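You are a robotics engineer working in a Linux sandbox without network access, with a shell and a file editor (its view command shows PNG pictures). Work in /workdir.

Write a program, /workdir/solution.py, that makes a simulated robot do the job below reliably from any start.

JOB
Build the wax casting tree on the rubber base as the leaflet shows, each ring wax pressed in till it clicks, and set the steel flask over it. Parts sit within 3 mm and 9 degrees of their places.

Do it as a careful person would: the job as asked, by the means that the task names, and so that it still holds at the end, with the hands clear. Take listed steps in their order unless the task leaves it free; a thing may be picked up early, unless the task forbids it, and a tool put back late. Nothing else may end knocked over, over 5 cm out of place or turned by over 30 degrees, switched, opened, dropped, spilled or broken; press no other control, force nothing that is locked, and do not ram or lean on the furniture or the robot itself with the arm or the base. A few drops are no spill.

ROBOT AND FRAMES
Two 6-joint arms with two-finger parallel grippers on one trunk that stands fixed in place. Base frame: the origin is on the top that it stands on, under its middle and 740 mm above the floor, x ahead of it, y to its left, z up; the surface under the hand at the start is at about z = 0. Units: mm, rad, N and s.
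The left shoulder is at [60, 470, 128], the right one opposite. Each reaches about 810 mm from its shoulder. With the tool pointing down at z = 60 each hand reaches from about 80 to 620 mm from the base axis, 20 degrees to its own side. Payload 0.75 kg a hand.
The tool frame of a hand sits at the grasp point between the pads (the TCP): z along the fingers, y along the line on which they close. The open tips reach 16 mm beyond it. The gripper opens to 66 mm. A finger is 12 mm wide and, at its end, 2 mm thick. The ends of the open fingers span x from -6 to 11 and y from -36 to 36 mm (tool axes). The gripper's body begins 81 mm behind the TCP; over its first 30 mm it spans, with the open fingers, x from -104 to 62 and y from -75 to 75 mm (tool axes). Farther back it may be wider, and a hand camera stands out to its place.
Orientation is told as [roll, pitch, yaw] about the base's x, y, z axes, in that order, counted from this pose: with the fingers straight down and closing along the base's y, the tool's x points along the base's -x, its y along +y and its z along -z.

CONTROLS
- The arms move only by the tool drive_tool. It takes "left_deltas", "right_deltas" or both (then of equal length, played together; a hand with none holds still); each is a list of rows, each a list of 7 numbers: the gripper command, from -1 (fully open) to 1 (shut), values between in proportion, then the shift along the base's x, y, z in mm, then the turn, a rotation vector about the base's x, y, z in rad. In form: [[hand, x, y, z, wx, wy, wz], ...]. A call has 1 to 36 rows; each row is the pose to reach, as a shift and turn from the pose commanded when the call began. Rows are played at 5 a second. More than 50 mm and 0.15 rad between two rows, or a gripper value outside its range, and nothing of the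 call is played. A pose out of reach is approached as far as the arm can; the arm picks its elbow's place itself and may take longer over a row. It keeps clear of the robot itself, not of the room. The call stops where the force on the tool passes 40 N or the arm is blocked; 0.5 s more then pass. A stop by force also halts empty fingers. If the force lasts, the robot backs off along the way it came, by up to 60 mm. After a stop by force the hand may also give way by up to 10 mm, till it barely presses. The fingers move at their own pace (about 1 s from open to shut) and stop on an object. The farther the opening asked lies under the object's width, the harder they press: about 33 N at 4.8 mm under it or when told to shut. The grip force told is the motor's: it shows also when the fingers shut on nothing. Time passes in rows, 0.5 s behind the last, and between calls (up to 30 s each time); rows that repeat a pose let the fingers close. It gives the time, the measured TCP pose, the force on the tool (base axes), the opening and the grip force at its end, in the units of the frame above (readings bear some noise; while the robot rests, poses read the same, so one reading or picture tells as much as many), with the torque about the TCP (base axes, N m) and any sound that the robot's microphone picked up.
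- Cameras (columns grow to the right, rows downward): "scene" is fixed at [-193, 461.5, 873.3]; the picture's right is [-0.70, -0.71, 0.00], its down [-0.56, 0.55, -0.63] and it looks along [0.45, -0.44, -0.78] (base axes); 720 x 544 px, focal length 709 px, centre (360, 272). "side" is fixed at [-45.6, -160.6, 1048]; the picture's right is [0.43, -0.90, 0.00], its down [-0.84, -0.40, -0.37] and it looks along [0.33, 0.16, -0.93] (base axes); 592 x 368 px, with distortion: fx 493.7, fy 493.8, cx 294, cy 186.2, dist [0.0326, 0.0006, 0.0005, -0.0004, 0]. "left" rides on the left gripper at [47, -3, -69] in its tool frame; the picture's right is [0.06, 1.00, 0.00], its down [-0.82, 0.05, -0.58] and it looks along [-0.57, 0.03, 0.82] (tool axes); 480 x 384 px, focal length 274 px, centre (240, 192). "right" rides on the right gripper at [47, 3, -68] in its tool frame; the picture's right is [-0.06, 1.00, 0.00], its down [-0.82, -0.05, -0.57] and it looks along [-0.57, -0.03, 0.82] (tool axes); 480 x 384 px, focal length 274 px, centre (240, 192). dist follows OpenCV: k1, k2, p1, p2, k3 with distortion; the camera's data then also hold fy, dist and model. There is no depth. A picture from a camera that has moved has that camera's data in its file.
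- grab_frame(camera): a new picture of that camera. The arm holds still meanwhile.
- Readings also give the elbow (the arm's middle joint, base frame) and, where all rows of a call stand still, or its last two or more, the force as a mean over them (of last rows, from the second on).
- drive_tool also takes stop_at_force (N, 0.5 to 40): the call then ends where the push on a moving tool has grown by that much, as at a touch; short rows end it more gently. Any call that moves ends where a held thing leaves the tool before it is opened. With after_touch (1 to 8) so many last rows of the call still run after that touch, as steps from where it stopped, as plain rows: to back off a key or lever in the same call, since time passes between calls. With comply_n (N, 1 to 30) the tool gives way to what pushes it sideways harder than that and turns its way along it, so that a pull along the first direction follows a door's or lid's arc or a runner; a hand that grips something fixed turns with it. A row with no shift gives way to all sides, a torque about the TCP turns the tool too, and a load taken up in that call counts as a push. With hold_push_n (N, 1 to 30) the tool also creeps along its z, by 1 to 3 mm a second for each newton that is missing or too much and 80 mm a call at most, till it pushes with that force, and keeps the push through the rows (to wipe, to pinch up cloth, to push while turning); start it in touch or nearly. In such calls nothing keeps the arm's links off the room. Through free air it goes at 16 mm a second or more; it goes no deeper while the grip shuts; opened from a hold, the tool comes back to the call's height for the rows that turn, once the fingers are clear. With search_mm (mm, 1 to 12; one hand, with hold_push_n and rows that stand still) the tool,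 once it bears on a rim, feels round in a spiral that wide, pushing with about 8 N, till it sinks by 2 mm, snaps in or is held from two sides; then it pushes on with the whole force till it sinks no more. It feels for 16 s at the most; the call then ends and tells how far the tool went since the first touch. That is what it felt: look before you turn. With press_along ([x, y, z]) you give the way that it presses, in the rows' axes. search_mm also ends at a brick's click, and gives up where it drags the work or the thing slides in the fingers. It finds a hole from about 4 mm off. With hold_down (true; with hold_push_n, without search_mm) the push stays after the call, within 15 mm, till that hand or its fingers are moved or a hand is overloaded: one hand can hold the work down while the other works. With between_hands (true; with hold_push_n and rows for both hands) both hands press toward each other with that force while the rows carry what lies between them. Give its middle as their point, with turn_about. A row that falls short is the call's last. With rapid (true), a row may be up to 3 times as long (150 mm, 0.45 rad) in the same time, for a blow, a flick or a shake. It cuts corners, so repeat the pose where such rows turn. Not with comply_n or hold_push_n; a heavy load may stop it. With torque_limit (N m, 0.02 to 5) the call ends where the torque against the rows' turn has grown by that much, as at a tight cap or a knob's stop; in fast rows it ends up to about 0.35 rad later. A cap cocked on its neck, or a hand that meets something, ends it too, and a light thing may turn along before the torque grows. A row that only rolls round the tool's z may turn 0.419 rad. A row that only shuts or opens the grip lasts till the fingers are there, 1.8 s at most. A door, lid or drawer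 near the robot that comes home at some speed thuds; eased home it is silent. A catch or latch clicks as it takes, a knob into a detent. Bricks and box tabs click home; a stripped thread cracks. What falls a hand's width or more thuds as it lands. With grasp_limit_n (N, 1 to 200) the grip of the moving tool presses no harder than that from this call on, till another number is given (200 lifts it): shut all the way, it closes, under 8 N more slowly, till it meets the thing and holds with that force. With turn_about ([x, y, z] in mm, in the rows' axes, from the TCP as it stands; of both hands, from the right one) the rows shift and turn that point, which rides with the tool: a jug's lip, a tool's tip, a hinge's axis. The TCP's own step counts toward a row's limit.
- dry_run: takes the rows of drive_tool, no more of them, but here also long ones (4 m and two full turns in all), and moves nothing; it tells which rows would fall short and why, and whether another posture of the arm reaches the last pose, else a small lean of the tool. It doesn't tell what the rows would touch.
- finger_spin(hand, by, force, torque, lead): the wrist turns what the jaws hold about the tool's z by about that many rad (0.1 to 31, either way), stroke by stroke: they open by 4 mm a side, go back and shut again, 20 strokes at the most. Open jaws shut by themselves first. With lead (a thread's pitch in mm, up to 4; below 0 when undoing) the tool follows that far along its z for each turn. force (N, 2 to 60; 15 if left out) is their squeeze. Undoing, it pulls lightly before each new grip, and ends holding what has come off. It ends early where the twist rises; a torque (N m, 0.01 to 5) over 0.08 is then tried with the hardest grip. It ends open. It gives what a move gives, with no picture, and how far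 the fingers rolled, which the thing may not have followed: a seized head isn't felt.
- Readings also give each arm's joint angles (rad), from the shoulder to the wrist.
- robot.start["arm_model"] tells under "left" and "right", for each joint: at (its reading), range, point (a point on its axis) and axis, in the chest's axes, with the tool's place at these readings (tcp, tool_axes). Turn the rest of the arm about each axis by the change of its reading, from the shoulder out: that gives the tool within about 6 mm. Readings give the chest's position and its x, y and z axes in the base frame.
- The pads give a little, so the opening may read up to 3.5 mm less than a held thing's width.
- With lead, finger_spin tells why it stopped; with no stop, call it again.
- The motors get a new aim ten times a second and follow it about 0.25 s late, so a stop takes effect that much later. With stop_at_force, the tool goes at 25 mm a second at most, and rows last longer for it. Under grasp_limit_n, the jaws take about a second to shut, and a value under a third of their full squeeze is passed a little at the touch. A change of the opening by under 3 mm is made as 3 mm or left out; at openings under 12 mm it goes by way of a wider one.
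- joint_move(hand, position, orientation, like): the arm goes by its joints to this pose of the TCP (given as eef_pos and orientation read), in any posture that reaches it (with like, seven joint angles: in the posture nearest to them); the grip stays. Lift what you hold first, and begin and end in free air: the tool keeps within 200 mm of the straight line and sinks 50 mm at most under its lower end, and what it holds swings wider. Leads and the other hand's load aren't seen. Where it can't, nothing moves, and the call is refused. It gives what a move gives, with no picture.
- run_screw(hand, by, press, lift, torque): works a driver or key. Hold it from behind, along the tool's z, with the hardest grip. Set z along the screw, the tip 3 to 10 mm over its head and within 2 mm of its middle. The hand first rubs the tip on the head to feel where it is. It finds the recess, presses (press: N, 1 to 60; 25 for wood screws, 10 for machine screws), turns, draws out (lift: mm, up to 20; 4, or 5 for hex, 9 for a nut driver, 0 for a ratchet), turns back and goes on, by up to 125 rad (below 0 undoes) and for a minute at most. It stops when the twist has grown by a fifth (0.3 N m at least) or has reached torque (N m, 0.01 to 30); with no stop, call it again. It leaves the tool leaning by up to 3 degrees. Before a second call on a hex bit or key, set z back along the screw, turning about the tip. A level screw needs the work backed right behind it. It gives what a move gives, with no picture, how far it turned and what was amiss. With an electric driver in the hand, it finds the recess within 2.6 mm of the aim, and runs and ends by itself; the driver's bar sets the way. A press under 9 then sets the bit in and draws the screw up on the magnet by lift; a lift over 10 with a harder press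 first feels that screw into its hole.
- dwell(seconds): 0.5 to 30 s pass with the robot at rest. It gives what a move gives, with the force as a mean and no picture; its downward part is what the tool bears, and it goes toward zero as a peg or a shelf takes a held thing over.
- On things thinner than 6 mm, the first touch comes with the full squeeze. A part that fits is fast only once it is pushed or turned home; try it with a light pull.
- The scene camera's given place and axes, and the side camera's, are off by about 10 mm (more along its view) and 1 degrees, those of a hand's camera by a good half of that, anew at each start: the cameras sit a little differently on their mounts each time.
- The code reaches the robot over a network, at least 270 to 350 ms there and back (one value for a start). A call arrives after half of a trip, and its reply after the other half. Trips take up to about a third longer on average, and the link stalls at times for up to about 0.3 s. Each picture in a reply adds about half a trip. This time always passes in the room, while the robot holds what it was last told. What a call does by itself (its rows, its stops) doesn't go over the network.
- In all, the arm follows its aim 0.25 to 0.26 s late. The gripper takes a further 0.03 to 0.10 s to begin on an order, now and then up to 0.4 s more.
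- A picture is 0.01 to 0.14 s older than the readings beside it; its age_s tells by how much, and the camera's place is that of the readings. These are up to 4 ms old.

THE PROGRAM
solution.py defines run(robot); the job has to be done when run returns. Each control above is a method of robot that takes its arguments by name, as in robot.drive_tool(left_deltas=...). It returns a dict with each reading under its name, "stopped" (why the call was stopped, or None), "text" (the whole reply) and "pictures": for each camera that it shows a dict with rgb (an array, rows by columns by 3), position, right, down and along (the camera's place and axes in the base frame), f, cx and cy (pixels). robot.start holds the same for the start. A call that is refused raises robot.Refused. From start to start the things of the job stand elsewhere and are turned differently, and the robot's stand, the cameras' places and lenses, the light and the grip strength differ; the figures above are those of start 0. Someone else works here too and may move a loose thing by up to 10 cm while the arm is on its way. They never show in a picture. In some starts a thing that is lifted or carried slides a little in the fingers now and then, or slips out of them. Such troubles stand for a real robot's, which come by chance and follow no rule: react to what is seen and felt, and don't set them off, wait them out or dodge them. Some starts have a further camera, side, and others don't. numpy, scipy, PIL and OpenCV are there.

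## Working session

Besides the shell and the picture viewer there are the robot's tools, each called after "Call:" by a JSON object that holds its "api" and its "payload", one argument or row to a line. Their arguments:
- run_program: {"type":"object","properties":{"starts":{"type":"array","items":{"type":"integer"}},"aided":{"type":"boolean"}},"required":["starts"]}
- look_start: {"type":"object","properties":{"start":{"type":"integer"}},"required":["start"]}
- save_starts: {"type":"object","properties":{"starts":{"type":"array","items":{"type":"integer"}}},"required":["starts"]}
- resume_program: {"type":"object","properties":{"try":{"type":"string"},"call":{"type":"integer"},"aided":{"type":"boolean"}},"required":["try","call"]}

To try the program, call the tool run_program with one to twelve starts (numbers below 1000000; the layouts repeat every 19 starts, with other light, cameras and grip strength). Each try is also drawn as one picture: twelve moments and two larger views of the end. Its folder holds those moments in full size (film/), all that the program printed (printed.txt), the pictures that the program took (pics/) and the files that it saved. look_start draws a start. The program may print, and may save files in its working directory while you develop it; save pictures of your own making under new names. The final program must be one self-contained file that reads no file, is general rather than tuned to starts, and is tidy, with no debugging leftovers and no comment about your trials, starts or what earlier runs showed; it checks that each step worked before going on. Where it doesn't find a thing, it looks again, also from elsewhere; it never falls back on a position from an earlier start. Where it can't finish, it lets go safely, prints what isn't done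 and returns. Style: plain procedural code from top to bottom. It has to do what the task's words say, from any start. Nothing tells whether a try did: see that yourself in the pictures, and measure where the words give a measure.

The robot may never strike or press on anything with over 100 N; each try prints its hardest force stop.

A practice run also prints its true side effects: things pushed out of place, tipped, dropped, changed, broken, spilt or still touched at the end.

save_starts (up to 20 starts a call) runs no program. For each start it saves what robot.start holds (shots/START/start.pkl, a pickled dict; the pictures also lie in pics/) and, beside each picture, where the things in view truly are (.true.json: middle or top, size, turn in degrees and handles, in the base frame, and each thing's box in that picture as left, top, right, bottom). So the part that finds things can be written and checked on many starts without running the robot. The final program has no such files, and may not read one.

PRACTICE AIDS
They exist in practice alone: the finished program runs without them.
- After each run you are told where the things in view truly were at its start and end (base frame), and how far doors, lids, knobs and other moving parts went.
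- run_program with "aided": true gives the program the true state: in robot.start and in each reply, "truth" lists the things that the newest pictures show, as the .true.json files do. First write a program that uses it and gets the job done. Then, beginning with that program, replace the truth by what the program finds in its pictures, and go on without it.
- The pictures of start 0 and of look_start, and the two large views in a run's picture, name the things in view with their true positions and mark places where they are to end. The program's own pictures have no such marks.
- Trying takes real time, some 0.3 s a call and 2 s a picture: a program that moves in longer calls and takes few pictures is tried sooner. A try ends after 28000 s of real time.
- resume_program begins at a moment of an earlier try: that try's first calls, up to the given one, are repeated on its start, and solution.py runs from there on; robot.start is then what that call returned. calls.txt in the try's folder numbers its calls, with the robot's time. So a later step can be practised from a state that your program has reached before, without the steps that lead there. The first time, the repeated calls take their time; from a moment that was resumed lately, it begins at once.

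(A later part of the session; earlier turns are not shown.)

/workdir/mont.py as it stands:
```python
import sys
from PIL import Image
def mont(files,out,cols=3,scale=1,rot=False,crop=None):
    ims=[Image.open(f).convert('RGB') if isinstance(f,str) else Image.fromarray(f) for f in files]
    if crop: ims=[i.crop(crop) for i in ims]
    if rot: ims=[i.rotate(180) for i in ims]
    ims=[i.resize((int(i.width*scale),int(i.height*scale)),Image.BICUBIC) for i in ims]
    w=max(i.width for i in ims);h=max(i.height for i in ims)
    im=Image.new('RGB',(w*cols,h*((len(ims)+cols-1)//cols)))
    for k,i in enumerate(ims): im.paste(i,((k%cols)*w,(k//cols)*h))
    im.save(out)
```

View /tmp/a.png

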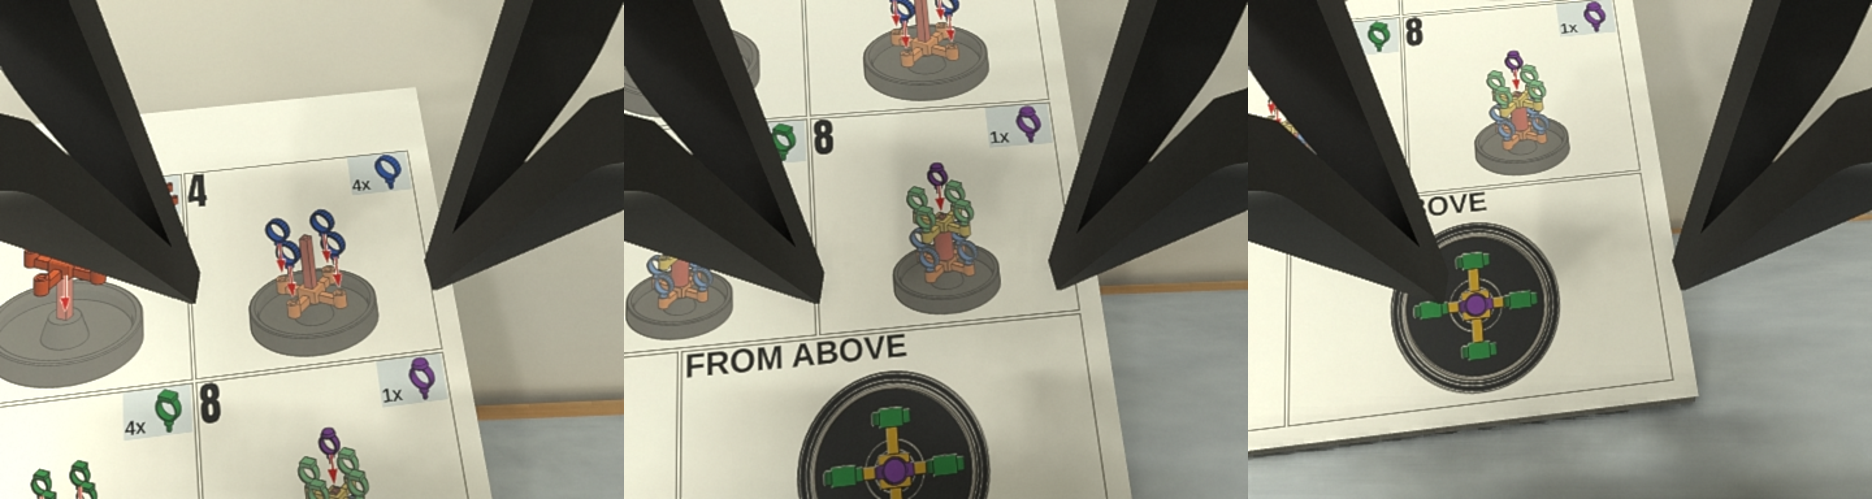

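```bash
cd /workdir && cat > lib0.py <<'E'
import numpy as np, time, pickle, os
from scipy.spatial.transform import Rotation as Rot
np.set_printoptions(suppress=True,linewidth=200,precision=3)
R0=np.diag([-1.,1.,-1.])
def ori2R(o): return Rot.from_euler('xyz',o).as_matrix()@R0
def R2ori(R): return Rot.from_matrix(R@R0).as_euler('xyz')
def Rz(a): c,s=np.cos(a),np.sin(a); return np.array([[c,-s,0],[s,c,0],[0,0,1.]])
def Ry(a): c,s=np.cos(a),np.sin(a); return np.array([[c,0,s],[0,1.,0],[-s,0,c]])
def Rx(a): c,s=np.cos(a),np.sin(a); return np.array([[1.,0,0],[0,c,-s],[0,s,c]])
def rv(R): return Rot.from_matrix(R).as_rotvec()
def rm(v): return Rot.from_rotvec(v).as_matrix()
SH={'left':np.array([60,470,128.]),'right':np.array([60,-470,128.])}
SG={'left':-1,'right':1}
LU=np.hypot(59.5,300);AU=np.arctan2(59.5,300);LF=300;LT=199.75
def fk(h,q):
    R=Rz(q[0])@Ry(q[1]); p=SH[h]+R@[59.5,0,300]; R=R@Ry(q[2]); p=p+R@[0,0,LF]
    R=R@Rz(q[3])@Ry(q[4])@Rz(q[5]); return p+R@[0,0,LT],R
LO=np.array([-3.054,-1.815,0.035,-3.054,-1.83,-3.054]);HI=np.array([3.054,1.2217,3.106,3.054,2.199,3.054])
def ik(h,p,R):
    w=p-R[:,2]*LT-SH[h]; a=np.arctan2(w[1],w[0]); d=np.linalg.norm(w)
    c=(d*d-LU*LU-LF*LF)/(2*LU*LF)
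    if abs(c)>1: return None
    e=np.arccos(c); s=np.arctan2(np.hypot(w[0],w[1]),w[2])-np.arctan2(LF*np.sin(e),LU+LF*np.cos(e))
    q1=s-AU;q2=e+AU
    M=(Rz(a)@Ry(q1+q2)).T@R
    return np.array([a,q1,q2,np.arctan2(M[1,2],M[0,2]),np.arccos(np.clip(M[2,2],-1,1)),np.arctan2(M[2,1],-M[2,0])])
def qread(r,h):
    q=np.array(r[h+'_joint angles'])[[0,1,3,4,5,6]]; q[[0,3,5]]*=SG[h]; return q
class S: pass
st=S()
def init(robot):
    st.robot=robot; st.last=robot.start; st.log=[]; st.pics=[]
    st.cmd={h:[np.array(robot.start[h+'_eef_pos'],float),ori2R(robot.start[h+'_orientation'])] for h in('left','right')}
    st.grip={'left':-1,'right':-1}
def meas(h,r=None):
    r=r or st.last
    return np.array(r[h+'_eef_pos']),ori2R(r[h+'_orientation'])
def rep(h,r,quiet=False):
    st.last=r; p,R=st.cmd[h]
    pm,Rm=meas(h)
    st.log.append((h,p,R,{k:v for k,v in r.items() if k!='pictures'}))
    if not quiet: print(h[0],'cmd',p.round(1),'err',(pm-p).round(1),'dq',((ik(h,pm,Rm)-ik(h,p,R))*1000).round(0),'F',r[h+'_ft_force'],r[h+'_torque'],'o',r[h+'_opening'],r['stopped'] or '','t',r['time'])
    return r
def jmove(h,p,R):
    p=np.array(p,float)
    r=st.robot.joint_move(hand=h,position=p.tolist(),orientation=R2ori(R).tolist()); st.cmd[h]=[p,R]
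    return rep(h,r)
def path(h,poses,quiet=False,**kw):
    p0,Rc=st.cmd[h]
    for p,R in poses:
        q=ik(h,p,R)
        if q is None or (q<LO).any() or (q>HI).any(): print('unreachable',h,p,q); return None
    rows=[[float(x) for x in (st.grip[h],*(p-p0),*rv(R@Rc.T))] for p,R in poses]
    r=st.robot.drive_tool(**{h+'_deltas':rows},**kw)
    st.cmd[h]=list(poses[-1])
    return rep(h,r,quiet)
def move(h,p=None,R=None,g=None,step=40,astep=0.14,hold=0,**kw):
    p0,Rc=st.cmd[h]
    p=p0 if p is None else np.array(p,float); R=Rc if R is None else R
    if g is not None: st.grip[h]=g
    d=p-p0; w=rv(R@Rc.T)
    n=int(max(1,np.ceil(np.linalg.norm(d)/step),np.ceil(np.linalg.norm(w)/astep)))
    return path(h,[(p0+d*i/n,rm(w*i/n)@Rc) for i in list(range(1,n+1))+[n]*hold],**kw)
def snap(c,tag=''):
    r=st.robot.grab_frame(camera=c); p=dict(r['pictures'][c]); p['cam']=c;p['tag']=tag;p['read']={k:v for k,v in st.last.items() if k!='pictures'};p['truth']=r.get('truth');p['cmd']=dict(st.cmd)
    st.pics.append(p); return p
def save():
    pickle.dump(dict(log=st.log,pics=st.pics),open('data.pkl','wb'))
E
cat > solution.py <<'E'
import os,sys,time
sys.path.insert(0,'/workdir')
from lib0 import *
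def run(robot):
    init(robot)
    print(robot.dry_run(right_deltas=[[-1,10,0,0,0,0,0]])['text'])
    print(robot.dry_run(right_deltas=[[-1,10,300,0,0,0,0]])['text'])
    move('left');move('right')
    h='right'
    P=np.array([300,-50,180.])
    jmove(h,P,R0)
    move(h,hold=3);move(h,hold=10);move(h,hold=20)
    for ax in range(3):
        print('axis',ax)
        for d in (1,2,3,4,6,8,10,11,12,10,8,6,4,2,0,-1,-2,0):
            p=P.copy();p[ax]+=d
            move(h,p)
    print('dither')
    q=ik(h,P,R0)
    for A in (0.02,0.04):
      for per in (1,2):
        move(h,P+[20,20,20])
        path(h,[fk(h,q+A*(1-k/16)*(-1)**(k//per)*np.array([1,.6,-.8,1,1,1])) for k in range(17)])
    move(h,[350,-300,220])
    c=np.array([586,73,0.]); yaw=np.radians(6)
    ex=np.array([np.cos(yaw),np.sin(yaw),0]); ey=np.array([-np.sin(yaw),np.cos(yaw),0]); ez=np.array([0,0,1.])
    up=ex*0.45+ez*0.893; n=-ex*0.893+ez*0.45
    foot=c-96*ex
    R=ori2R([0,-0.6,yaw])
    for v,us in((230,(150,50)),(150,(150,50)),(70,(130,30))):
        for u in us:
            p=foot+up*v+ey*u+n*25
            move('left',p,R)
            snap('left')
    move('left',[350,300,220])
    for v in (230,150):
        move('right',foot+up*v-ey*60+n*35,ori2R([0.3,-0.6,yaw]));snap('right')
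    save()
E
```

```text
(no output)
```

Call:
{"api": "run_program", "payload": {
  "starts": [0],
  "aided": true
}}

```text
start 0: the program crashed; ended at 83 s after 68 calls; force stops 0; side effects: none; picture: runs/003_start0/film.png
truly, at the start (base frame, mm): rubber sprue base middle [222.0, 23.0, 11.0], turned -16.0 degrees; red sprue rod middle [360.0, 120.0, 42.0], turned -90.0 degrees; orange wax runner middle [100.0, 189.0, 6.0], turned 65.0 degrees; red wax spacer middle [405.0, -145.0, 17.0], turned 177.0 degrees; yellow wax runner middle [442.0, 409.0, 6.0], turned -158.0 degrees; steel casting flask middle [372.0, -364.0, 60.0], turned -162.0 degrees; blue ring wax middle [270.0, 310.0, 25.0], turned 0.0 degrees; blue ring wax middle [270.0, 270.0, 25.0], turned 0.0 degrees; blue ring wax middle [270.0, 230.0, 25.0], turned 0.0 degrees; blue ring wax middle [270.0, 190.0, 25.0], turned 0.0 degrees; green ring wax middle [247.0, -87.0, 4.0], turned 140.0 degrees; green ring wax middle [416.0, -50.0, 4.0], turned -109.0 degrees; green ring wax middle [116.0, -90.0, 4.0], turned 36.0 degrees; green ring wax middle [407.0, 3.0, 4.0], turned -64.0 degrees; purple ring wax middle [311.0, -221.0, 5.0], turned -68.0 degrees; casting leaflet middle [586.0, 73.0, 133.0], turned -84.0 degrees
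truly, at the end (base frame, mm): rubber sprue base middle [222.0, 23.0, 11.0], turned -16.0 degrees; red sprue rod middle [360.0, 120.0, 42.0], turned -90.0 degrees; orange wax runner middle [100.0, 189.0, 6.0], turned 65.0 degrees; red wax spacer middle [405.0, -145.0, 17.0], turned 177.0 degrees; yellow wax runner middle [442.0, 409.0, 6.0], turned -158.0 degrees; steel casting flask middle [372.0, -364.0, 60.0], turned -162.0 degrees; blue ring wax middle [270.0, 310.0, 25.0], turned 0.0 degrees; blue ring wax middle [270.0, 270.0, 25.0], turned 0.0 degrees; blue ring wax middle [270.0, 230.0, 25.0], turned 0.0 degrees; blue ring wax middle [270.0, 190.0, 25.0], turned 0.0 degrees; green ring wax middle [247.0, -87.0, 4.0], turned 140.0 degrees; green ring wax middle [416.0, -50.0, 4.0], turned -109.0 degrees; green ring wax middle [116.0, -90.0, 4.0], turned 36.0 degrees; green ring wax middle [407.0, 3.0, 4.0], turned -64.0 degrees; purple ring wax middle [311.0, -221.0, 5.0], turned -68.0 degrees; casting leaflet middle [586.0, 73.0, 133.0], turned -84.0 degrees
-0.3 -14.5] dq [-1. 25.  9.  2. -0. -3.] F [7.5, 13.2, 3.5] [-0.18, 0.11, 0.01] o 65.9  t 63.0
r cmd [300. -50. 186.] err [ -0.1  -0.2 -13. ] dq [-1. 24.  5.  2.  2. -3.] F [6.9, 12.3, 4.4] [-0.16, 0.1, -0.02] o 65.9  t 64.0
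r cmd [300. -50. 184.] err [ -0.1   0.  -11.8] dq [-1. 23.  2.  3.  4. -3.] F [7.0, 10.9, 3.8] [-0.17, 0.11, 0.02] o 65.9  t 65.1
r cmd [300. -50. 182.] err [ -0.2  -0.1 -11.7] dq [-1. 25. -1.  3.  8. -3.] F [5.8, 12.4, 3.8] [-0.21, 0.12, -0.03] o 65.9  t 66.1
r cmd [300. -50. 180.] err [ -0.4  -0.4 -12.7] dq [-1. 23.  5.  3.  3. -3.] F [7.2, 12.8, 4.1] [-0.19, 0.1, 0.0] o 65.9  t 67.2
r cmd [300. -50. 179.] err [ -0.1   0.  -11.8] dq [-0. 24.  1.  1.  5. -3.] F [5.8, 9.6, 3.9] [-0.18, 0.11, -0.04] o 65.9  t 68.2
r cmd [300. -50. 178.] err [ -0.1  -0.2 -11.9] dq [-1. 23.  2.  1.  4. -3.] F [6.4, 11.3, 3.3] [-0.19, 0.09, -0.01] o 65.9  t 69.3
r cmd [300. -50. 180.] err [ -0.2  -0.4 -13.8] dq [-1. 22. 10.  1. -3. -3.] F [2.4, 4.0, 0.3] [0.21, -0.09, 0.06] o 65.9  t 70.3
dither
r cmd [320. -30. 200.] err [-0.6  0.3 -9.4] dq [ 0. 13. 10.  2. -3.  1.] F [-7.2, -12.4, -5.5] [0.06, -0.05, -0.02] o 65.9  t 71.3
r cmd [300. -50. 180.] err [  0.3  -0.6 -14.9] dq [-2. 27.  7.  2.  1. -4.] F [1.7, 3.3, -1.5] [0.04, -0.02, -0.03] o 65.9  t 75.6
r cmd [320. -30. 200.] err [  0.5  -1.8 -10.6] dq [-3.  8. 23.  1. -8. -3.] F [-7.5, -13.4, -6.3] [0.11, -0.04, -0.03] o 65.9  t 76.6
r cmd [300. -50. 180.] err [ -0.2   0.9 -14.1] dq [ 1. 25.  6.  0. -4. -1.] F [7.7, 13.5, 3.5] [-0.2, 0.13, 0.03] o 65.9  t 80.8
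r cmd [320. -30. 200.] err [-5.1 -1.1 -9. ] dq [  8. -12.  52.  -0. -26.   6.] F [-9.3, -14.2, -6.1] [0.18, -0.05, -0.03] o 65.9  t 82.0
Traceback (most recent call last):
  File "solution.py", line 23, in run
    path(h,[fk(h,q+A*(1-k/16)*(-1)**(k//per)*np.array([1,.6,-.8,1,1,1])) for k in range(17)])
    ~~~~^^^^^^^^^^^^^^^^^^^^^^^^^^^^^^^^^^^^^^^^^^^^^^^^^^^^^^^^^^^^^^^^^^^^^^^^^^^^^^^^^^^^^
  File "/workdir/lib0.py", line 54, in path
    r=st.robot.drive_tool(**{h+'_deltas':rows},**kw)
Refused: row 2 steps farther than a row can; nothing moved
```

```bash
cd /workdir && cut -c1-400 runs/003_start0/printed.txt | sed 's/\] \[[^]]*\] o 65.9//' | head -66
```

```text
every row is in reach
right hand would fall short: row 1 (row 1: the arm is stretched; short by 260.0 mm and 0.0 rad; no clear posture reaches the last pose from here)
l cmd [347.  232.2 239.7] err [0. 0. 0.] dq [0. 0. 0. 0. 0. 0.] F [1.5, -1.2, 0.2  t 1.6
r cmd [347.3 -63.  209.9] err [ 0.3  0.  -0.2] dq [-0.  0.  0. -1. -1. -0.] F [4.8, 6.2, 2.9  t 2.7
r cmd [300. -50. 180.] err [  0.1   0.6 -16.8] dq [-0. 34.  1.  2.  4. -8.] F [8.9, 16.3, 2.8  t 4.0
r cmd [300. -50. 180.] err [  0.    0.3 -16.7] dq [-1. 32.  5.  3.  1. -6.] F [7.8, 15.3, 2.9  t 5.7
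r cmd [300. -50. 180.] err [ -0.1   0.1 -16.3] dq [-1. 31.  5.  3.  2. -6.] F [7.2, 13.0, 1.3  t 8.7
r cmd [300. -50. 180.] err [ -0.2   0.  -15.4] dq [-0. 29.  5.  1.  2. -6.] F [6.2, 10.9, 1.8  t 13.7
axis 0
r cmd [301. -50. 180.] err [ -1.2   0.1 -15.3] dq [ 2. 27.  8.  1.  1. -4.] F [6.4, 10.1, 2.2  t 14.8
r cmd [302. -50. 180.] err [ -2.    0.  -15.1] dq [ 3. 25. 10.  1.  0. -2.] F [-0.3, 1.2, -2.5  t 15.8
r cmd [303. -50. 180.] err [ -1.8  -0.9 -15.1] dq [ 2. 22. 15.  1. -2. -1.] F [2.5, 4.6, 0.1  t 16.9
r cmd [304. -50. 180.] err [ -2.2  -1.  -14.9] dq [ 2. 19. 19.  2. -4. -0.] F [-3.7, -5.5, -5.2  t 17.9
r cmd [306. -50. 180.] err [ -1.8  -0.4 -11.9] dq [ 1. 16. 14.  3. -4. -1.] F [-5.0, -8.5, -5.5  t 19.0
r cmd [308. -50. 180.] err [-2.  -0.5 -8.9] dq [ 2. 11. 13.  2. -2.  0.] F [-5.9, -11.7, -5.6  t 20.0
r cmd [310. -50. 180.] err [-2.1 -0.6 -8.6] dq [ 2.  9. 14.  2. -3.  0.] F [-7.7, -12.2, -4.3  t 21.1
r cmd [311. -50. 180.] err [-2.1  0.1 -7.8] dq [ 3. 12.  7.  2.  1.  1.] F [-7.9, -12.4, -4.3  t 22.1
r cmd [312. -50. 180.] err [-2.3 -0.2 -7.9] dq [ 3. 10. 10.  2. -0.  1.] F [-6.1, -9.4, -3.5  t 23.2
r cmd [310. -50. 180.] err [-0.3 -0.2 -7.9] dq [-1. 15.  3.  2.  3. -3.] F [-0.9, -0.7, 1.0  t 24.2
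r cmd [308. -50. 180.] err [ 1.7 -0.3 -8. ] dq [-4. 19. -4.  2.  5. -6.] F [3.4, 5.2, 2.7  t 25.2
r cmd [306. -50. 180.] err [  0.5   0.1 -11.1] dq [-2. 23.  0.  3.  3. -6.] F [5.7, 8.5, 4.0  t 26.3
r cmd [304. -50. 180.] err [  0.7  -0.1 -14.9] dq [-2. 26.  7.  1. -2. -5.] F [8.1, 12.1, 3.8  t 27.4
r cmd [302. -50. 180.] err [  1.4   0.2 -15.2] dq [-3. 31.  0.  2.  2. -6.] F [6.8, 14.2, 3.0  t 28.5
r cmd [300. -50. 180.] err [  1.5   0.  -17.7] dq [-4. 34.  5.  3. -1. -7.] F [9.4, 15.6, 2.5  t 29.5
r cmd [299. -50. 180.] err [  1.4  -0.1 -17.7] dq [-3. 35.  3.  2.  1. -6.] F [9.7, 16.4, 3.4  t 30.6
r cmd [298. -50. 180.] err [  2.1  -0.5 -17.6] dq [-5. 33.  5.  3. -1. -8.] F [9.8, 15.7, 2.8  t 31.6
r cmd [300. -50. 180.] err [  0.1  -0.6 -17.5] dq [-2. 29. 12.  3. -4. -4.] F [4.7, 8.4, -0.5  t 32.7
axis 1
r cmd [300. -49. 180.] err [  0.1  -1.5 -17.2] dq [-3. 25. 16.  3. -5. -6.] F [2.3, 3.4, -2.3  t 33.7
r cmd [300. -48. 180.] err [  0.3  -2.2 -15.6] dq [-4. 21. 18.  2. -5. -6.] F [-1.8, -4.8, -4.8  t 34.7
r cmd [300. -47. 180.] err [ -0.7  -2.  -14.6] dq [-1. 18. 20.  1. -5. -3.] F [-3.1, -4.8, -4.8  t 35.8
r cmd [300. -46. 180.] err [ -0.4  -2.5 -13.4] dq [-3. 16. 18.  2. -2. -5.] F [-4.4, -5.5, -4.8  t 36.8
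r cmd [300. -44. 180.] err [ 0.  -2.2 -8.3] dq [-3. 10. 12.  2.  0. -5.] F [-7.1, -12.1, -4.4  t 37.8
r cmd [300. -42. 180.] err [ 0.4 -2.2 -7.6] dq [-4.  9. 11.  3.  1. -6.] F [-6.8, -13.6, -4.8  t 38.9
r cmd [300. -40. 180.] err [ 0.1 -2.9 -7.7] dq [-4.  5. 18.  2. -3. -6.] F [-6.0, -12.3, -4.8  t 40.0
r cmd [300. -39. 180.] err [-0.2 -1.7 -7.6] dq [-2.  9. 11.  2. -1. -4.] F [-7.9, -12.7, -4.2  t 41.0
r cmd [300. -38. 180.] err [-0.2 -1.2 -7.1] dq [-2. 11.  6.  2.  2. -4.] F [-6.8, -13.6, -4.5  t 42.1
r cmd [300. -40. 180.] err [-0.2  0.8 -7.1] dq [ 0. 18. -6.  2.  7. -2.] F [0.4, 0.0, 1.0  t 43.2
r cmd [300. -42. 180.] err [ -0.9   1.7 -10.2] dq [ 2. 25. -7.  2.  7.  0.] F [5.6, 9.5, 4.0  t 44.2
r cmd [300. -44. 180.] err [ -1.5   2.2 -14.7] dq [ 4. 34. -7.  2.  8.  2.] F [8.1, 14.6, 3.3  t 45.2
r cmd [300. -46. 180.] err [ -0.2   0.8 -16.8] dq [ 0. 35. -0.  2.  5.  0.] F [8.8, 17.1, 2.5  t 46.3
r cmd [300. -48. 180.] err [ -0.4   1.6 -17. ] dq [ 2. 37. -3.  2.  5.  0.] F [8.6, 15.5, 2.3  t 47.3
r cmd [300. -50. 180.] err [ -0.3   2.1 -16.7] dq [ 2. 39. -7.  2.  7.  1.] F [8.2, 16.4, 3.1  t 48.4
r cmd [300. -51. 180.] err [ -0.6   1.9 -16.7] dq [ 2. 38. -5.  2.  6.  1.] F [8.6, 15.8, 3.6  t 49.5
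r cmd [300. -52. 180.] err [ -0.6   1.5 -17.5] dq [ 1. 35.  2.  3.  0.  0.] F [9.2, 15.6, 3.1  t 50.5
r cmd [300. -50. 180.] err [ -0.7  -0.6 -17.3] dq [-1. 27. 14.  3. -4. -2.] F [-1.9, -2.8, -5.5  t 51.5
axis 2
r cmd [300. -50. 181.] err [ -0.8  -0.6 -16.4] dq [-0. 27. 12.  3. -1. -2.] F [-1.0, -2.9, -5.2  t 52.5
r cmd [300. -50. 182.] err [ -0.9  -0.6 -16.6] dq [-0. 26. 13.  3. -2. -1.] F [-2.0, -2.9, -5.3  t 53.5
r cmd [300. -50. 183.] err [ -0.6   0.4 -14.7] dq [ 0. 27.  5.  3.  1. -2.] F [-2.7, -5.0, -4.6  t 54.6
r cmd [300. -50. 184.] err [ -0.4   0.  -13.9] dq [-0. 26.  4.  3.  3. -3.] F [-3.2, -4.7, -5.8  t 55.6
r cmd [300. -50. 186.] err [ -0.7  -0.1 -15.2] dq [ 1. 26.  8.  2.  1. -2.] F [-0.6, -0.8, -4.2  t 56.7
r cmd [300. -50. 188.] err [ -0.6  -0.3 -15.1] dq [ 0. 26.  9.  2.  1. -2.] F [-2.3, -4.9, -5.0  t 57.8
r cmd [300. -50. 190.] err [ -0.5  -0.1 -14.5] dq [-0. 25.  9.  3.  0. -2.] F [-3.4, -4.4, -4.5  t 58.8
r cmd [300. -50. 191.] err [ -0.4   0.  -15.2] dq [ 0. 24. 12.  1. -3. -2.] F [-2.3, -4.8, -5.0  t 59.8
r cmd [300. -50. 192.] err [ -0.6  -0.7 -15.1] dq [-0. 23. 13.  2. -1. -2.] F [-2.0, -4.0, -4.8  t 60.9
r cmd [300. -50. 190.] err [  0.2   0.3 -12.5] dq [-1. 24.  3.  2.  2. -3.] F [6.0, 10.3, 3.6  t 62.0
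r cmd [300. -50. 188.] err [ -0.2  -0.3 -14.5] dq [-1. 25.  9.  2. -0. -3.] F [7.5, 13.2, 3.5  t 63.0
r cmd [300. -50. 186.] err [ -0.1  -0.2 -13. ] dq [-1. 24.  5.  2.  2. -3.] F [6.9, 12.3, 4.4  t 64.0
r cmd [300. -50. 184.] err [ -0.1   0.  -11.8] dq [-1. 23.  2.  3.  4. -3.] F [7.0, 10.9, 3.8  t 65.1
r cmd [300. -50. 182.] err [ -0.2  -0.1 -11.7] dq [-1. 25. -1.  3.  8. -3.] F [5.8, 12.4, 3.8  t 66.1
r cmd [300. -50. 180.] err [ -0.4  -0.4 -12.7] dq [-1. 23.  5.  3.  3. -3.] F [7.2, 12.8, 4.1  t 67.2
r cmd [300. -50. 179.] err [ -0.1   0.  -11.8] dq [-0. 24.  1.  1.  5. -3.] F [5.8, 9.6, 3.9  t 68.2
r cmd [300. -50. 178.] err [ -0.1  -0.2 -11.9] dq [-1. 23.  2.  1.  4. -3.] F [6.4, 11.3, 3.3  t 69.3
r cmd [300. -50. 180.] err [ -0.2  -0.4 -13.8] dq [-1. 22. 10.  1. -3. -3.] F [2.4, 4.0, 0.3  t 70.3
dither
```

```bash
cd /workdir && cat > solution.py <<'E'
import os,sys,time
sys.path.insert(0,'/workdir')
from lib0 import *
def run(robot):
  try:
    init(robot)
    h='right'
    P=np.array([300,-50,150.])
    jmove(h,P,R0)
    q=ik(h,P,R0)
    seq=list(range(0,41,2))+list(range(38,-41,-2))+list(range(-38,1,2))
    for d in seq:
        path(h,[fk(h,q+d*1e-3*np.array([.3,1,1,.5,.5,.5]))],quiet=True)
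    move(h,[350,-300,220])
    c=np.array([586,73,0.]); yaw=np.radians(6)
    ex=np.array([np.cos(yaw),np.sin(yaw),0]); ey=np.array([-np.sin(yaw),np.cos(yaw),0]); ez=np.array([0,0,1.])
    up=ex*0.45+ez*0.893; n=-ex*0.893+ez*0.45
    foot=c-96*ex
    R=ori2R([0,-0.6,yaw])
    for v,us in((230,(150,60)),(150,(150,50)),(70,(130,30))):
        for u in us:
            p=foot+up*v+ey*u+n*30
            move('left',p,ori2R([-0.3,-0.6,yaw]))
            snap('left')
    move('left',[350,300,220])
    for v in (230,150):
        move('right',foot+up*v-ey*70+n*45,ori2R([0.5,-0.6,yaw]));snap('right')
  finally:
    save()
E
```

```text
(no output)
```

Call:
{"api": "run_program", "payload": {
  "starts": [0],
  "aided": true
}}

```text
start 0: the program ran to its end; ended at 109 s after 100 calls; force stops 0; side effects: none; picture: runs/004_start0/film.png
truly, at the start (base frame, mm): rubber sprue base middle [222.0, 23.0, 11.0], turned -16.0 degrees; red sprue rod middle [360.0, 120.0, 42.0], turned -90.0 degrees; orange wax runner middle [100.0, 189.0, 6.0], turned 65.0 degrees; red wax spacer middle [405.0, -145.0, 17.0], turned 177.0 degrees; yellow wax runner middle [442.0, 409.0, 6.0], turned -158.0 degrees; steel casting flask middle [372.0, -364.0, 60.0], turned -162.0 degrees; blue ring wax middle [270.0, 310.0, 25.0], turned 0.0 degrees; blue ring wax middle [270.0, 270.0, 25.0], turned 0.0 degrees; blue ring wax middle [270.0, 230.0, 25.0], turned 0.0 degrees; blue ring wax middle [270.0, 190.0, 25.0], turned 0.0 degrees; green ring wax middle [247.0, -87.0, 4.0], turned 140.0 degrees; green ring wax middle [416.0, -50.0, 4.0], turned -109.0 degrees; green ring wax middle [116.0, -90.0, 4.0], turned 36.0 degrees; green ring wax middle [407.0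, 3.0, 4.0], turned -64.0 degrees; purple ring wax middle [311.0, -221.0, 5.0], turned -68.0 degrees; casting leaflet middle [586.0, 73.0, 133.0], turned -84.0 degrees
truly, at the end (base frame, mm): rubber sprue base middle [222.0, 23.0, 11.0], turned -16.0 degrees; red sprue rod middle [360.0, 120.0, 42.0], turned -90.0 degrees; orange wax runner middle [100.0, 189.0, 6.0], turned 65.0 degrees; red wax spacer middle [405.0, -145.0, 17.0], turned 177.0 degrees; yellow wax runner middle [442.0, 409.0, 6.0], turned -158.0 degrees; steel casting flask middle [372.0, -364.0, 60.0], turned -162.0 degrees; blue ring wax middle [270.0, 310.0, 25.0], turned 0.0 degrees; blue ring wax middle [270.0, 270.0, 25.0], turned 0.0 degrees; blue ring wax middle [270.0, 230.0, 25.0], turned 0.0 degrees; blue ring wax middle [270.0, 190.0, 25.0], turned 0.0 degrees; green ring wax middle [247.0, -87.0, 4.0], turned 140.0 degrees; green ring wax middle [416.0, -50.0, 4.0], turned -109.0 degrees; green ring wax middle [116.0, -90.0, 4.0], turned 36.0 degrees; green ring wax middle [407.0, 3.0, 4.0], turned -64.0 degrees; purple ring wax middle [311.0, -221.0, 5.0], turned -68.0 degrees; casting leaflet middle [586.0, 73.0, 133.0], turned -84.0 degrees
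r cmd [300. -50. 150.] err [  0.4  -0.3 -16.7] dq [-2. 35. -0.  3.  3. -8.] F [8.9, 15.1, 1.7] [-0.21, 0.0, 0.03] o 65.9  t 1.3
r cmd [ 350. -300.  220.] err [ 0.7  4.  -6.1] dq [10. 23. -6. -2.  3. 12.] F [8.0, 5.3, 2.2] [0.19, -0.13, -0.02] o 65.9  t 88.7
l cmd [551.1 220.2 218.9] err [-3.9  1.4 -3.9] dq [ 1. -5. 14. -8.  7.  8.] F [-8.3, 5.0, -1.6] [0.03, 0.29, 0.04] o 65.9  t 90.7
l cmd [560.5 130.7 218.9] err [-1.6 -0.1 -6.6] dq [ -0.  -2.  23.  -4. -15.   6.] F [-11.4, 7.9, -4.5] [-0.21, -0.13, -0.06] o 65.9  t 92.7
l cmd [515.3 216.4 147.4] err [ 0.2  0.8 -9.6] dq [ 1. 18.  1.  0.  2.  4.] F [10.6, -6.8, -1.7] [0.17, 0.1, 0.02] o 65.9  t 95.0
l cmd [525.8 116.9 147.4] err [-2.3  3.3 -3.4] dq [  4.  -9.  24.  -6. -13.  12.] F [-8.6, 8.9, -1.7] [-0.25, -0.09, -0.09] o 65.9  t 97.0
l cmd [481.6 192.7  76. ] err [-0.   3.5 -9.3] dq [ 7. 16.  3. -8. -0. 15.] F [9.7, -6.7, -2.7] [0.09, 0.15, 0.16] o 65.9  t 98.9
l cmd [492.1  93.3  76. ] err [-2.5  2.  -4.6] dq [ -0.  -2.  19.  10. -13.  -5.] F [-7.7, 7.8, 0.3] [-0.27, -0.05, -0.08] o 65.9  t 100.9
l cmd [350. 300. 220.] err [ 2.2 -0.7  2.7] dq [  2.   4. -10.  -1.   0.   8.] F [5.7, -4.8, 1.6] [-0.13, -0.26, -0.03] o 65.9  t 103.8
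r cmd [560.8  -0.  225.6] err [-0.  -2.1 -9.5] dq [-2. 12. -2. -2. 18.  2.] F [-13.3, -11.8, -4.7] [-0.15, -0.01, -0.01] o 65.9  t 106.7
r cmd [525.   -3.8 154.2] err [  2.3  -3.6 -25.5] dq [ -9.  39.  -6.  12.  18. -15.] F [14.6, 14.6, 0.3] [-0.17, 0.01, 0.01] o 65.9  t 108.5
```

```bash
cd /workdir && cat > plot.py <<'E'
import numpy as np, cv2
COL=[(200,0,0),(0,140,0),(0,0,220),(200,120,0),(160,0,160),(0,150,150),(0,0,0),(120,120,120)]
def plot(series,w=440,h=330,title='',line=True):
    im=np.full((h,w,3),255,np.uint8)
    X=np.concatenate([np.array(s[0],float) for s in series]);Y=np.concatenate([np.array(s[1],float) for s in series])
    x0,x1,y0,y1=X.min(),X.max()+1e-9,Y.min(),Y.max()+1e-9
    f=lambda x,y:(int(45+(x-x0)/(x1-x0)*(w-55)),int(h-20-(y-y0)/(y1-y0)*(h-40)))
    for t in np.linspace(0,1,5):
        x=x0+t*(x1-x0);y=y0+t*(y1-y0)
        cv2.line(im,f(x,y0),f(x,y1),(225,)*3);cv2.line(im,f(x0,y),f(x1,y),(225,)*3)
        cv2.putText(im,'%.3g'%x,(f(x,y0)[0]-20,h-5),0,.38,(0,0,0));cv2.putText(im,'%.3g'%y,(2,f(x0,y)[1]),0,.38,(0,0,0))
    for k,s in enumerate(series):
        P=[f(x,y) for x,y in zip(s[0],s[1])]
        for a in P: cv2.circle(im,a,2,COL[k%8],-1)
        if line:
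            for a,b in zip(P,P[1:]): cv2.line(im,a,b,COL[k%8])
    cv2.putText(im,title,(50,14),0,.45,(0,0,0))
    return im
E
python3 -c "
from mont import *;from plot import *;from lib0 import *
import glob
d=pickle.load(open(sorted(glob.glob('runs/*/data.pkl'))[-1],'rb'))
mont([p['rgb'] for p in d['pics']],'/tmp/a.png',4,1,True)
L=d['log'][:82]
qc=np.array([ik(h,p,R) for h,p,R,r in L]);qm=np.array([ik(h,*meas(h,r)) for h,p,R,r in L]);qr=np.array([qread(r,h) for h,p,R,r in L])
print((qm-qr).mean(0)*1e3,(qm-qr).std(0)*1e3)
mont([plot([((qc-qc[0])[:,j]*1e3,(qm-qc[0])[:,j]*1e3)],title=str(j)) for j in range(6)],'/tmp/b.png',3)
"
```

```text
[ 0.13  -0.093  0.058 -0.64  -0.496  1.324] [0.649 0.72  1.08  0.875 1.077 0.863]
```

View /tmp/a.png

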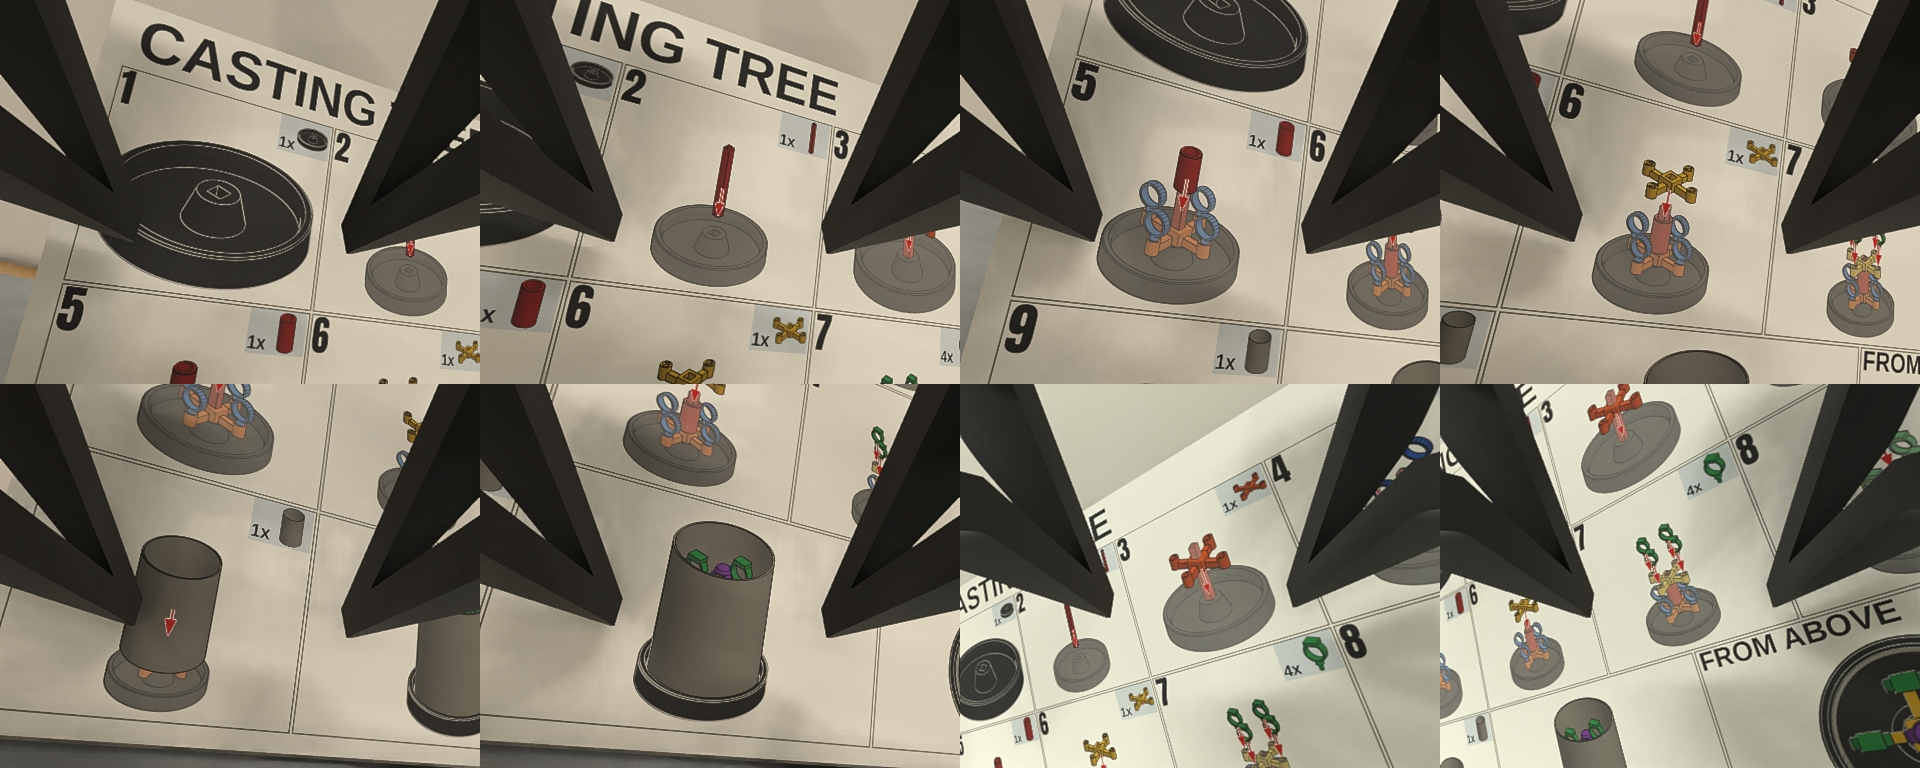

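View /tmp/b.png

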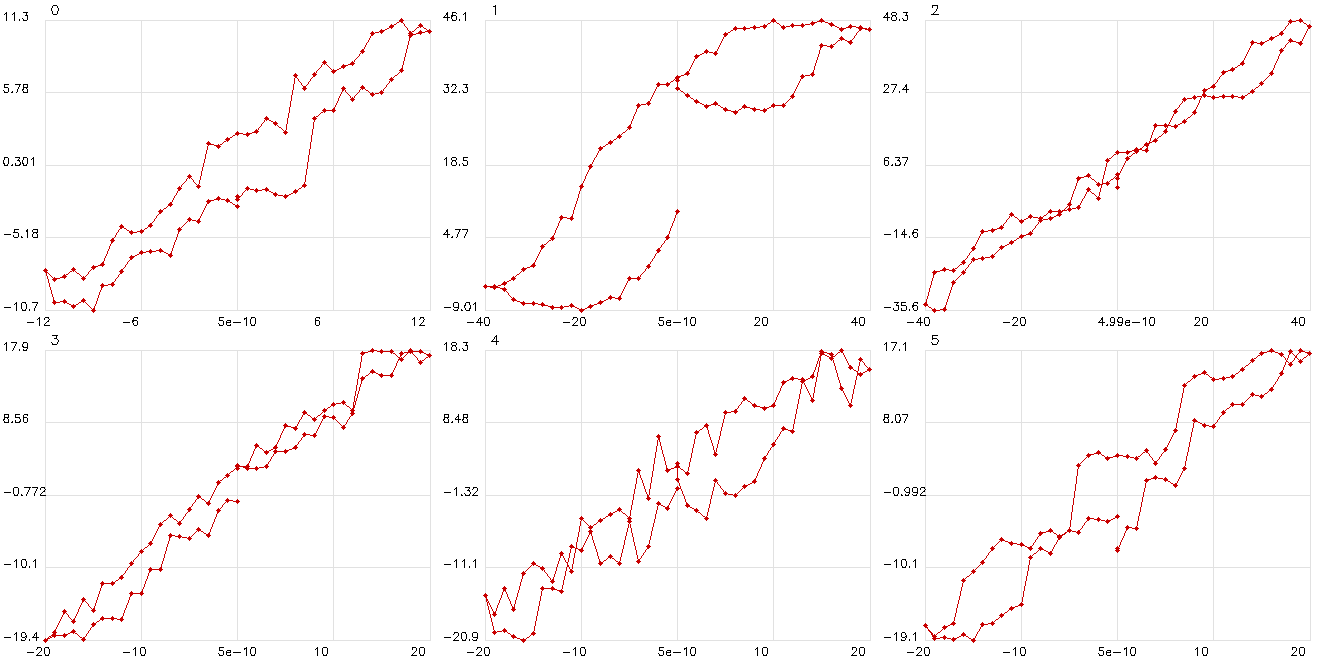

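```bash
cd /workdir && cat >> lib0.py <<'E'
CAMP=np.array([47,0,-68.6]); CAMA=np.array([-0.574,0,0.819])
def toolR(yaw,pitch=0): return Rz(yaw)@Ry(-pitch)@R0
def radial(h,p): return np.arctan2(p[1]-SH[h][1],p[0]-SH[h][0])
def viewpose(T,yaw,pitch,dist):
    R=toolR(yaw,pitch); a=np.array([-0.5,0,0.866])
    return np.array(T)-R@(CAMP+a*dist),R
def jpath(h,p,R,**kw):
    q0=ik(h,*st.cmd[h]);q1=ik(h,np.array(p,float),R)
    if q1 is None or (q1<LO).any() or (q1>HI).any(): print('unreachable',h,p,q1); return None
    n=1
    while True:
        P=[fk(h,q0+(q1-q0)*i/n) for i in range(n+1)]
        if all(np.linalg.norm(a[0]-b[0])<45 and np.linalg.norm(rv(a[1]@b[1].T))<0.14 for a,b in zip(P,P[1:])): break
        n+=1
    P=P[1:]
    while P:
        r=path(h,P[:20],**kw);P=P[20:]
    return r
E
cat > solution.py <<'E'
import os,sys,time
sys.path.insert(0,'/workdir')
from lib0 import *
def tour(h,name,T,dist,views):
    y0=radial(h,T)
    jpath(h,[T[0],T[1],190],toolR(y0),quiet=True)
    for dy,pitch,dd in views:
        p,R=viewpose(T,y0+dy,pitch,dist+dd)
        p[2]+=8
        if jpath(h,p,R,quiet=True): snap(h,name)
    p=st.cmd[h][0].copy();p[2]=190
    move(h,p,toolR(y0+dy),quiet=True)
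def run(robot):
  try:
    init(robot)
    V=[(0,0,60),(0,0,0),(0,-0.55,0),(-1.2,-0.3,0),(-1.5,0.5,25),(0,0.5,25),(1.0,0.3,15),(1.7,0,0)]
    move('right',[300,-300,220])
    tour('left','base',[222,23,22],120,V)
    tour('left','orange',[100,189,8],110,V)
    tour('left','blue',[270,230,30],120,V)
    tour('left','rod',[360,120,70],125,V)
    tour('left','yellow',[442,409,8],110,V)
    move('left',[300,400,220],R0)
    tour('right','base',[222,23,22],120,V)
    tour('right','green',[247,-87,6],110,V)
    tour('right','purple',[311,-221,10],120,V)
    tour('right','spacer',[405,-145,30],112,V)
    tour('right','green2',[116,-90,6],108,V[:4])
    tour('right','flask',[372,-364,120],140,V[:4])
  finally:
    save()
E
```

```text
(no output)
```

Call:
{"api": "run_program", "payload": {
  "starts": [0],
  "aided": true
}}

```text
start 0: the program ran to its end; ended at 268 s after 180 calls; force stops 0; side effects: none; picture: runs/005_start0/film.png
truly, at the start (base frame, mm): rubber sprue base middle [222.0, 23.0, 11.0], turned -16.0 degrees; red sprue rod middle [360.0, 120.0, 42.0], turned -90.0 degrees; orange wax runner middle [100.0, 189.0, 6.0], turned 65.0 degrees; red wax spacer middle [405.0, -145.0, 17.0], turned 177.0 degrees; yellow wax runner middle [442.0, 409.0, 6.0], turned -158.0 degrees; steel casting flask middle [372.0, -364.0, 60.0], turned -162.0 degrees; blue ring wax middle [270.0, 310.0, 25.0], turned 0.0 degrees; blue ring wax middle [270.0, 270.0, 25.0], turned 0.0 degrees; blue ring wax middle [270.0, 230.0, 25.0], turned 0.0 degrees; blue ring wax middle [270.0, 190.0, 25.0], turned 0.0 degrees; green ring wax middle [247.0, -87.0, 4.0], turned 140.0 degrees; green ring wax middle [416.0, -50.0, 4.0], turned -109.0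 degrees; green ring wax middle [116.0, -90.0, 4.0], turned 36.0 degrees; green ring wax middle [407.0, 3.0, 4.0], turned -64.0 degrees; purple ring wax middle [311.0, -221.0, 5.0], turned -68.0 degrees; casting leaflet middle [586.0, 73.0, 133.0], turned -84.0 degrees
truly, at the end (base frame, mm): rubber sprue base middle [222.0, 23.0, 11.0], turned -16.0 degrees; red sprue rod middle [360.0, 120.0, 42.0], turned -90.0 degrees; orange wax runner middle [100.0, 189.0, 6.0], turned 65.0 degrees; red wax spacer middle [405.0, -145.0, 17.0], turned 177.0 degrees; yellow wax runner middle [440.0, 411.0, 6.0], turned -159.0 degrees; steel casting flask middle [372.0, -364.0, 60.0], turned -162.0 degrees; blue ring wax middle [270.0, 310.0, 25.0], turned 0.0 degrees; blue ring wax middle [270.0, 270.0, 25.0], turned 0.0 degrees; blue ring wax middle [270.0, 230.0, 25.0], turned 0.0 degrees; blue ring wax middle [270.0, 190.0, 25.0], turned 0.0 degrees; green ring wax middle [247.0, -87.0, 4.0], turned 140.0 degrees; green ring wax middle [416.0, -50.0, 4.0], turned -109.0 degrees; green ring wax middle [116.0, -90.0, 4.0], turned 36.0 degrees; green ring wax middle [407.0, 3.0, 4.0], turned -64.0 degrees; purple ring wax middle [311.0, -221.0, 5.0], turned -68.0 degrees
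r cmd [ 300. -300.  220.] err [3.3 0.  5.4] dq [-11.   4. -22.   7.  12.  -9.] F [7.2, 5.1, 3.4] [0.1, -0.03, -0.02] o 65.9  t 2.1
unreachable left [364.888 114.298 119.904] [-0.862  0.915  0.567  0.     2.209  0.   ]
l cmd [300. 400. 220.] err [ 3.3 -1.1  2.1] dq [  4.  12. -17.  -5.   6.  -3.] F [7.2, -2.6, 2.7] [0.0, -0.12, 0.03] o 65.9  t 134.7
unreachable right [224.303  30.01   66.906] None
```

```bash
cd /workdir && python3 -c "
from mont import *;from plot import *;from lib0 import *
import glob
d=pickle.load(open(sorted(glob.glob('runs/*/data.pkl'))[-1],'rb'))
print([(i,p['tag']) for i,p in enumerate(d['pics'])][::4])
P=d['pics']
def sel(t,k): 
    L=[p['rgb'] for p in P if p['tag']==t]; return [L[i] for i in k if i<len(L)]
mont(sum([sel(t,(1,2,4,5)) for t in ('base','orange','blue','rod')],[]),'/tmp/a.png',4,2,True,(120,60,360,240))
mont(sum([sel(t,(1,2,4,5)) for t in ('green','purple','spacer','yellow')],[]),'/tmp/b.png',4,3,True,(160,80,320,200))
"
```

```text
[(0, 'base'), (4, 'base'), (8, 'orange'), (12, 'orange'), (16, 'blue'), (20, 'blue'), (24, 'rod'), (28, 'rod'), (32, 'yellow'), (36, 'yellow'), (40, 'base'), (44, 'base'), (48, 'green'), (52, 'green'), (56, 'purple'), (60, 'purple'), (64, 'spacer'), (68, 'spacer'), (72, 'green2'), (76, 'flask')]
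```

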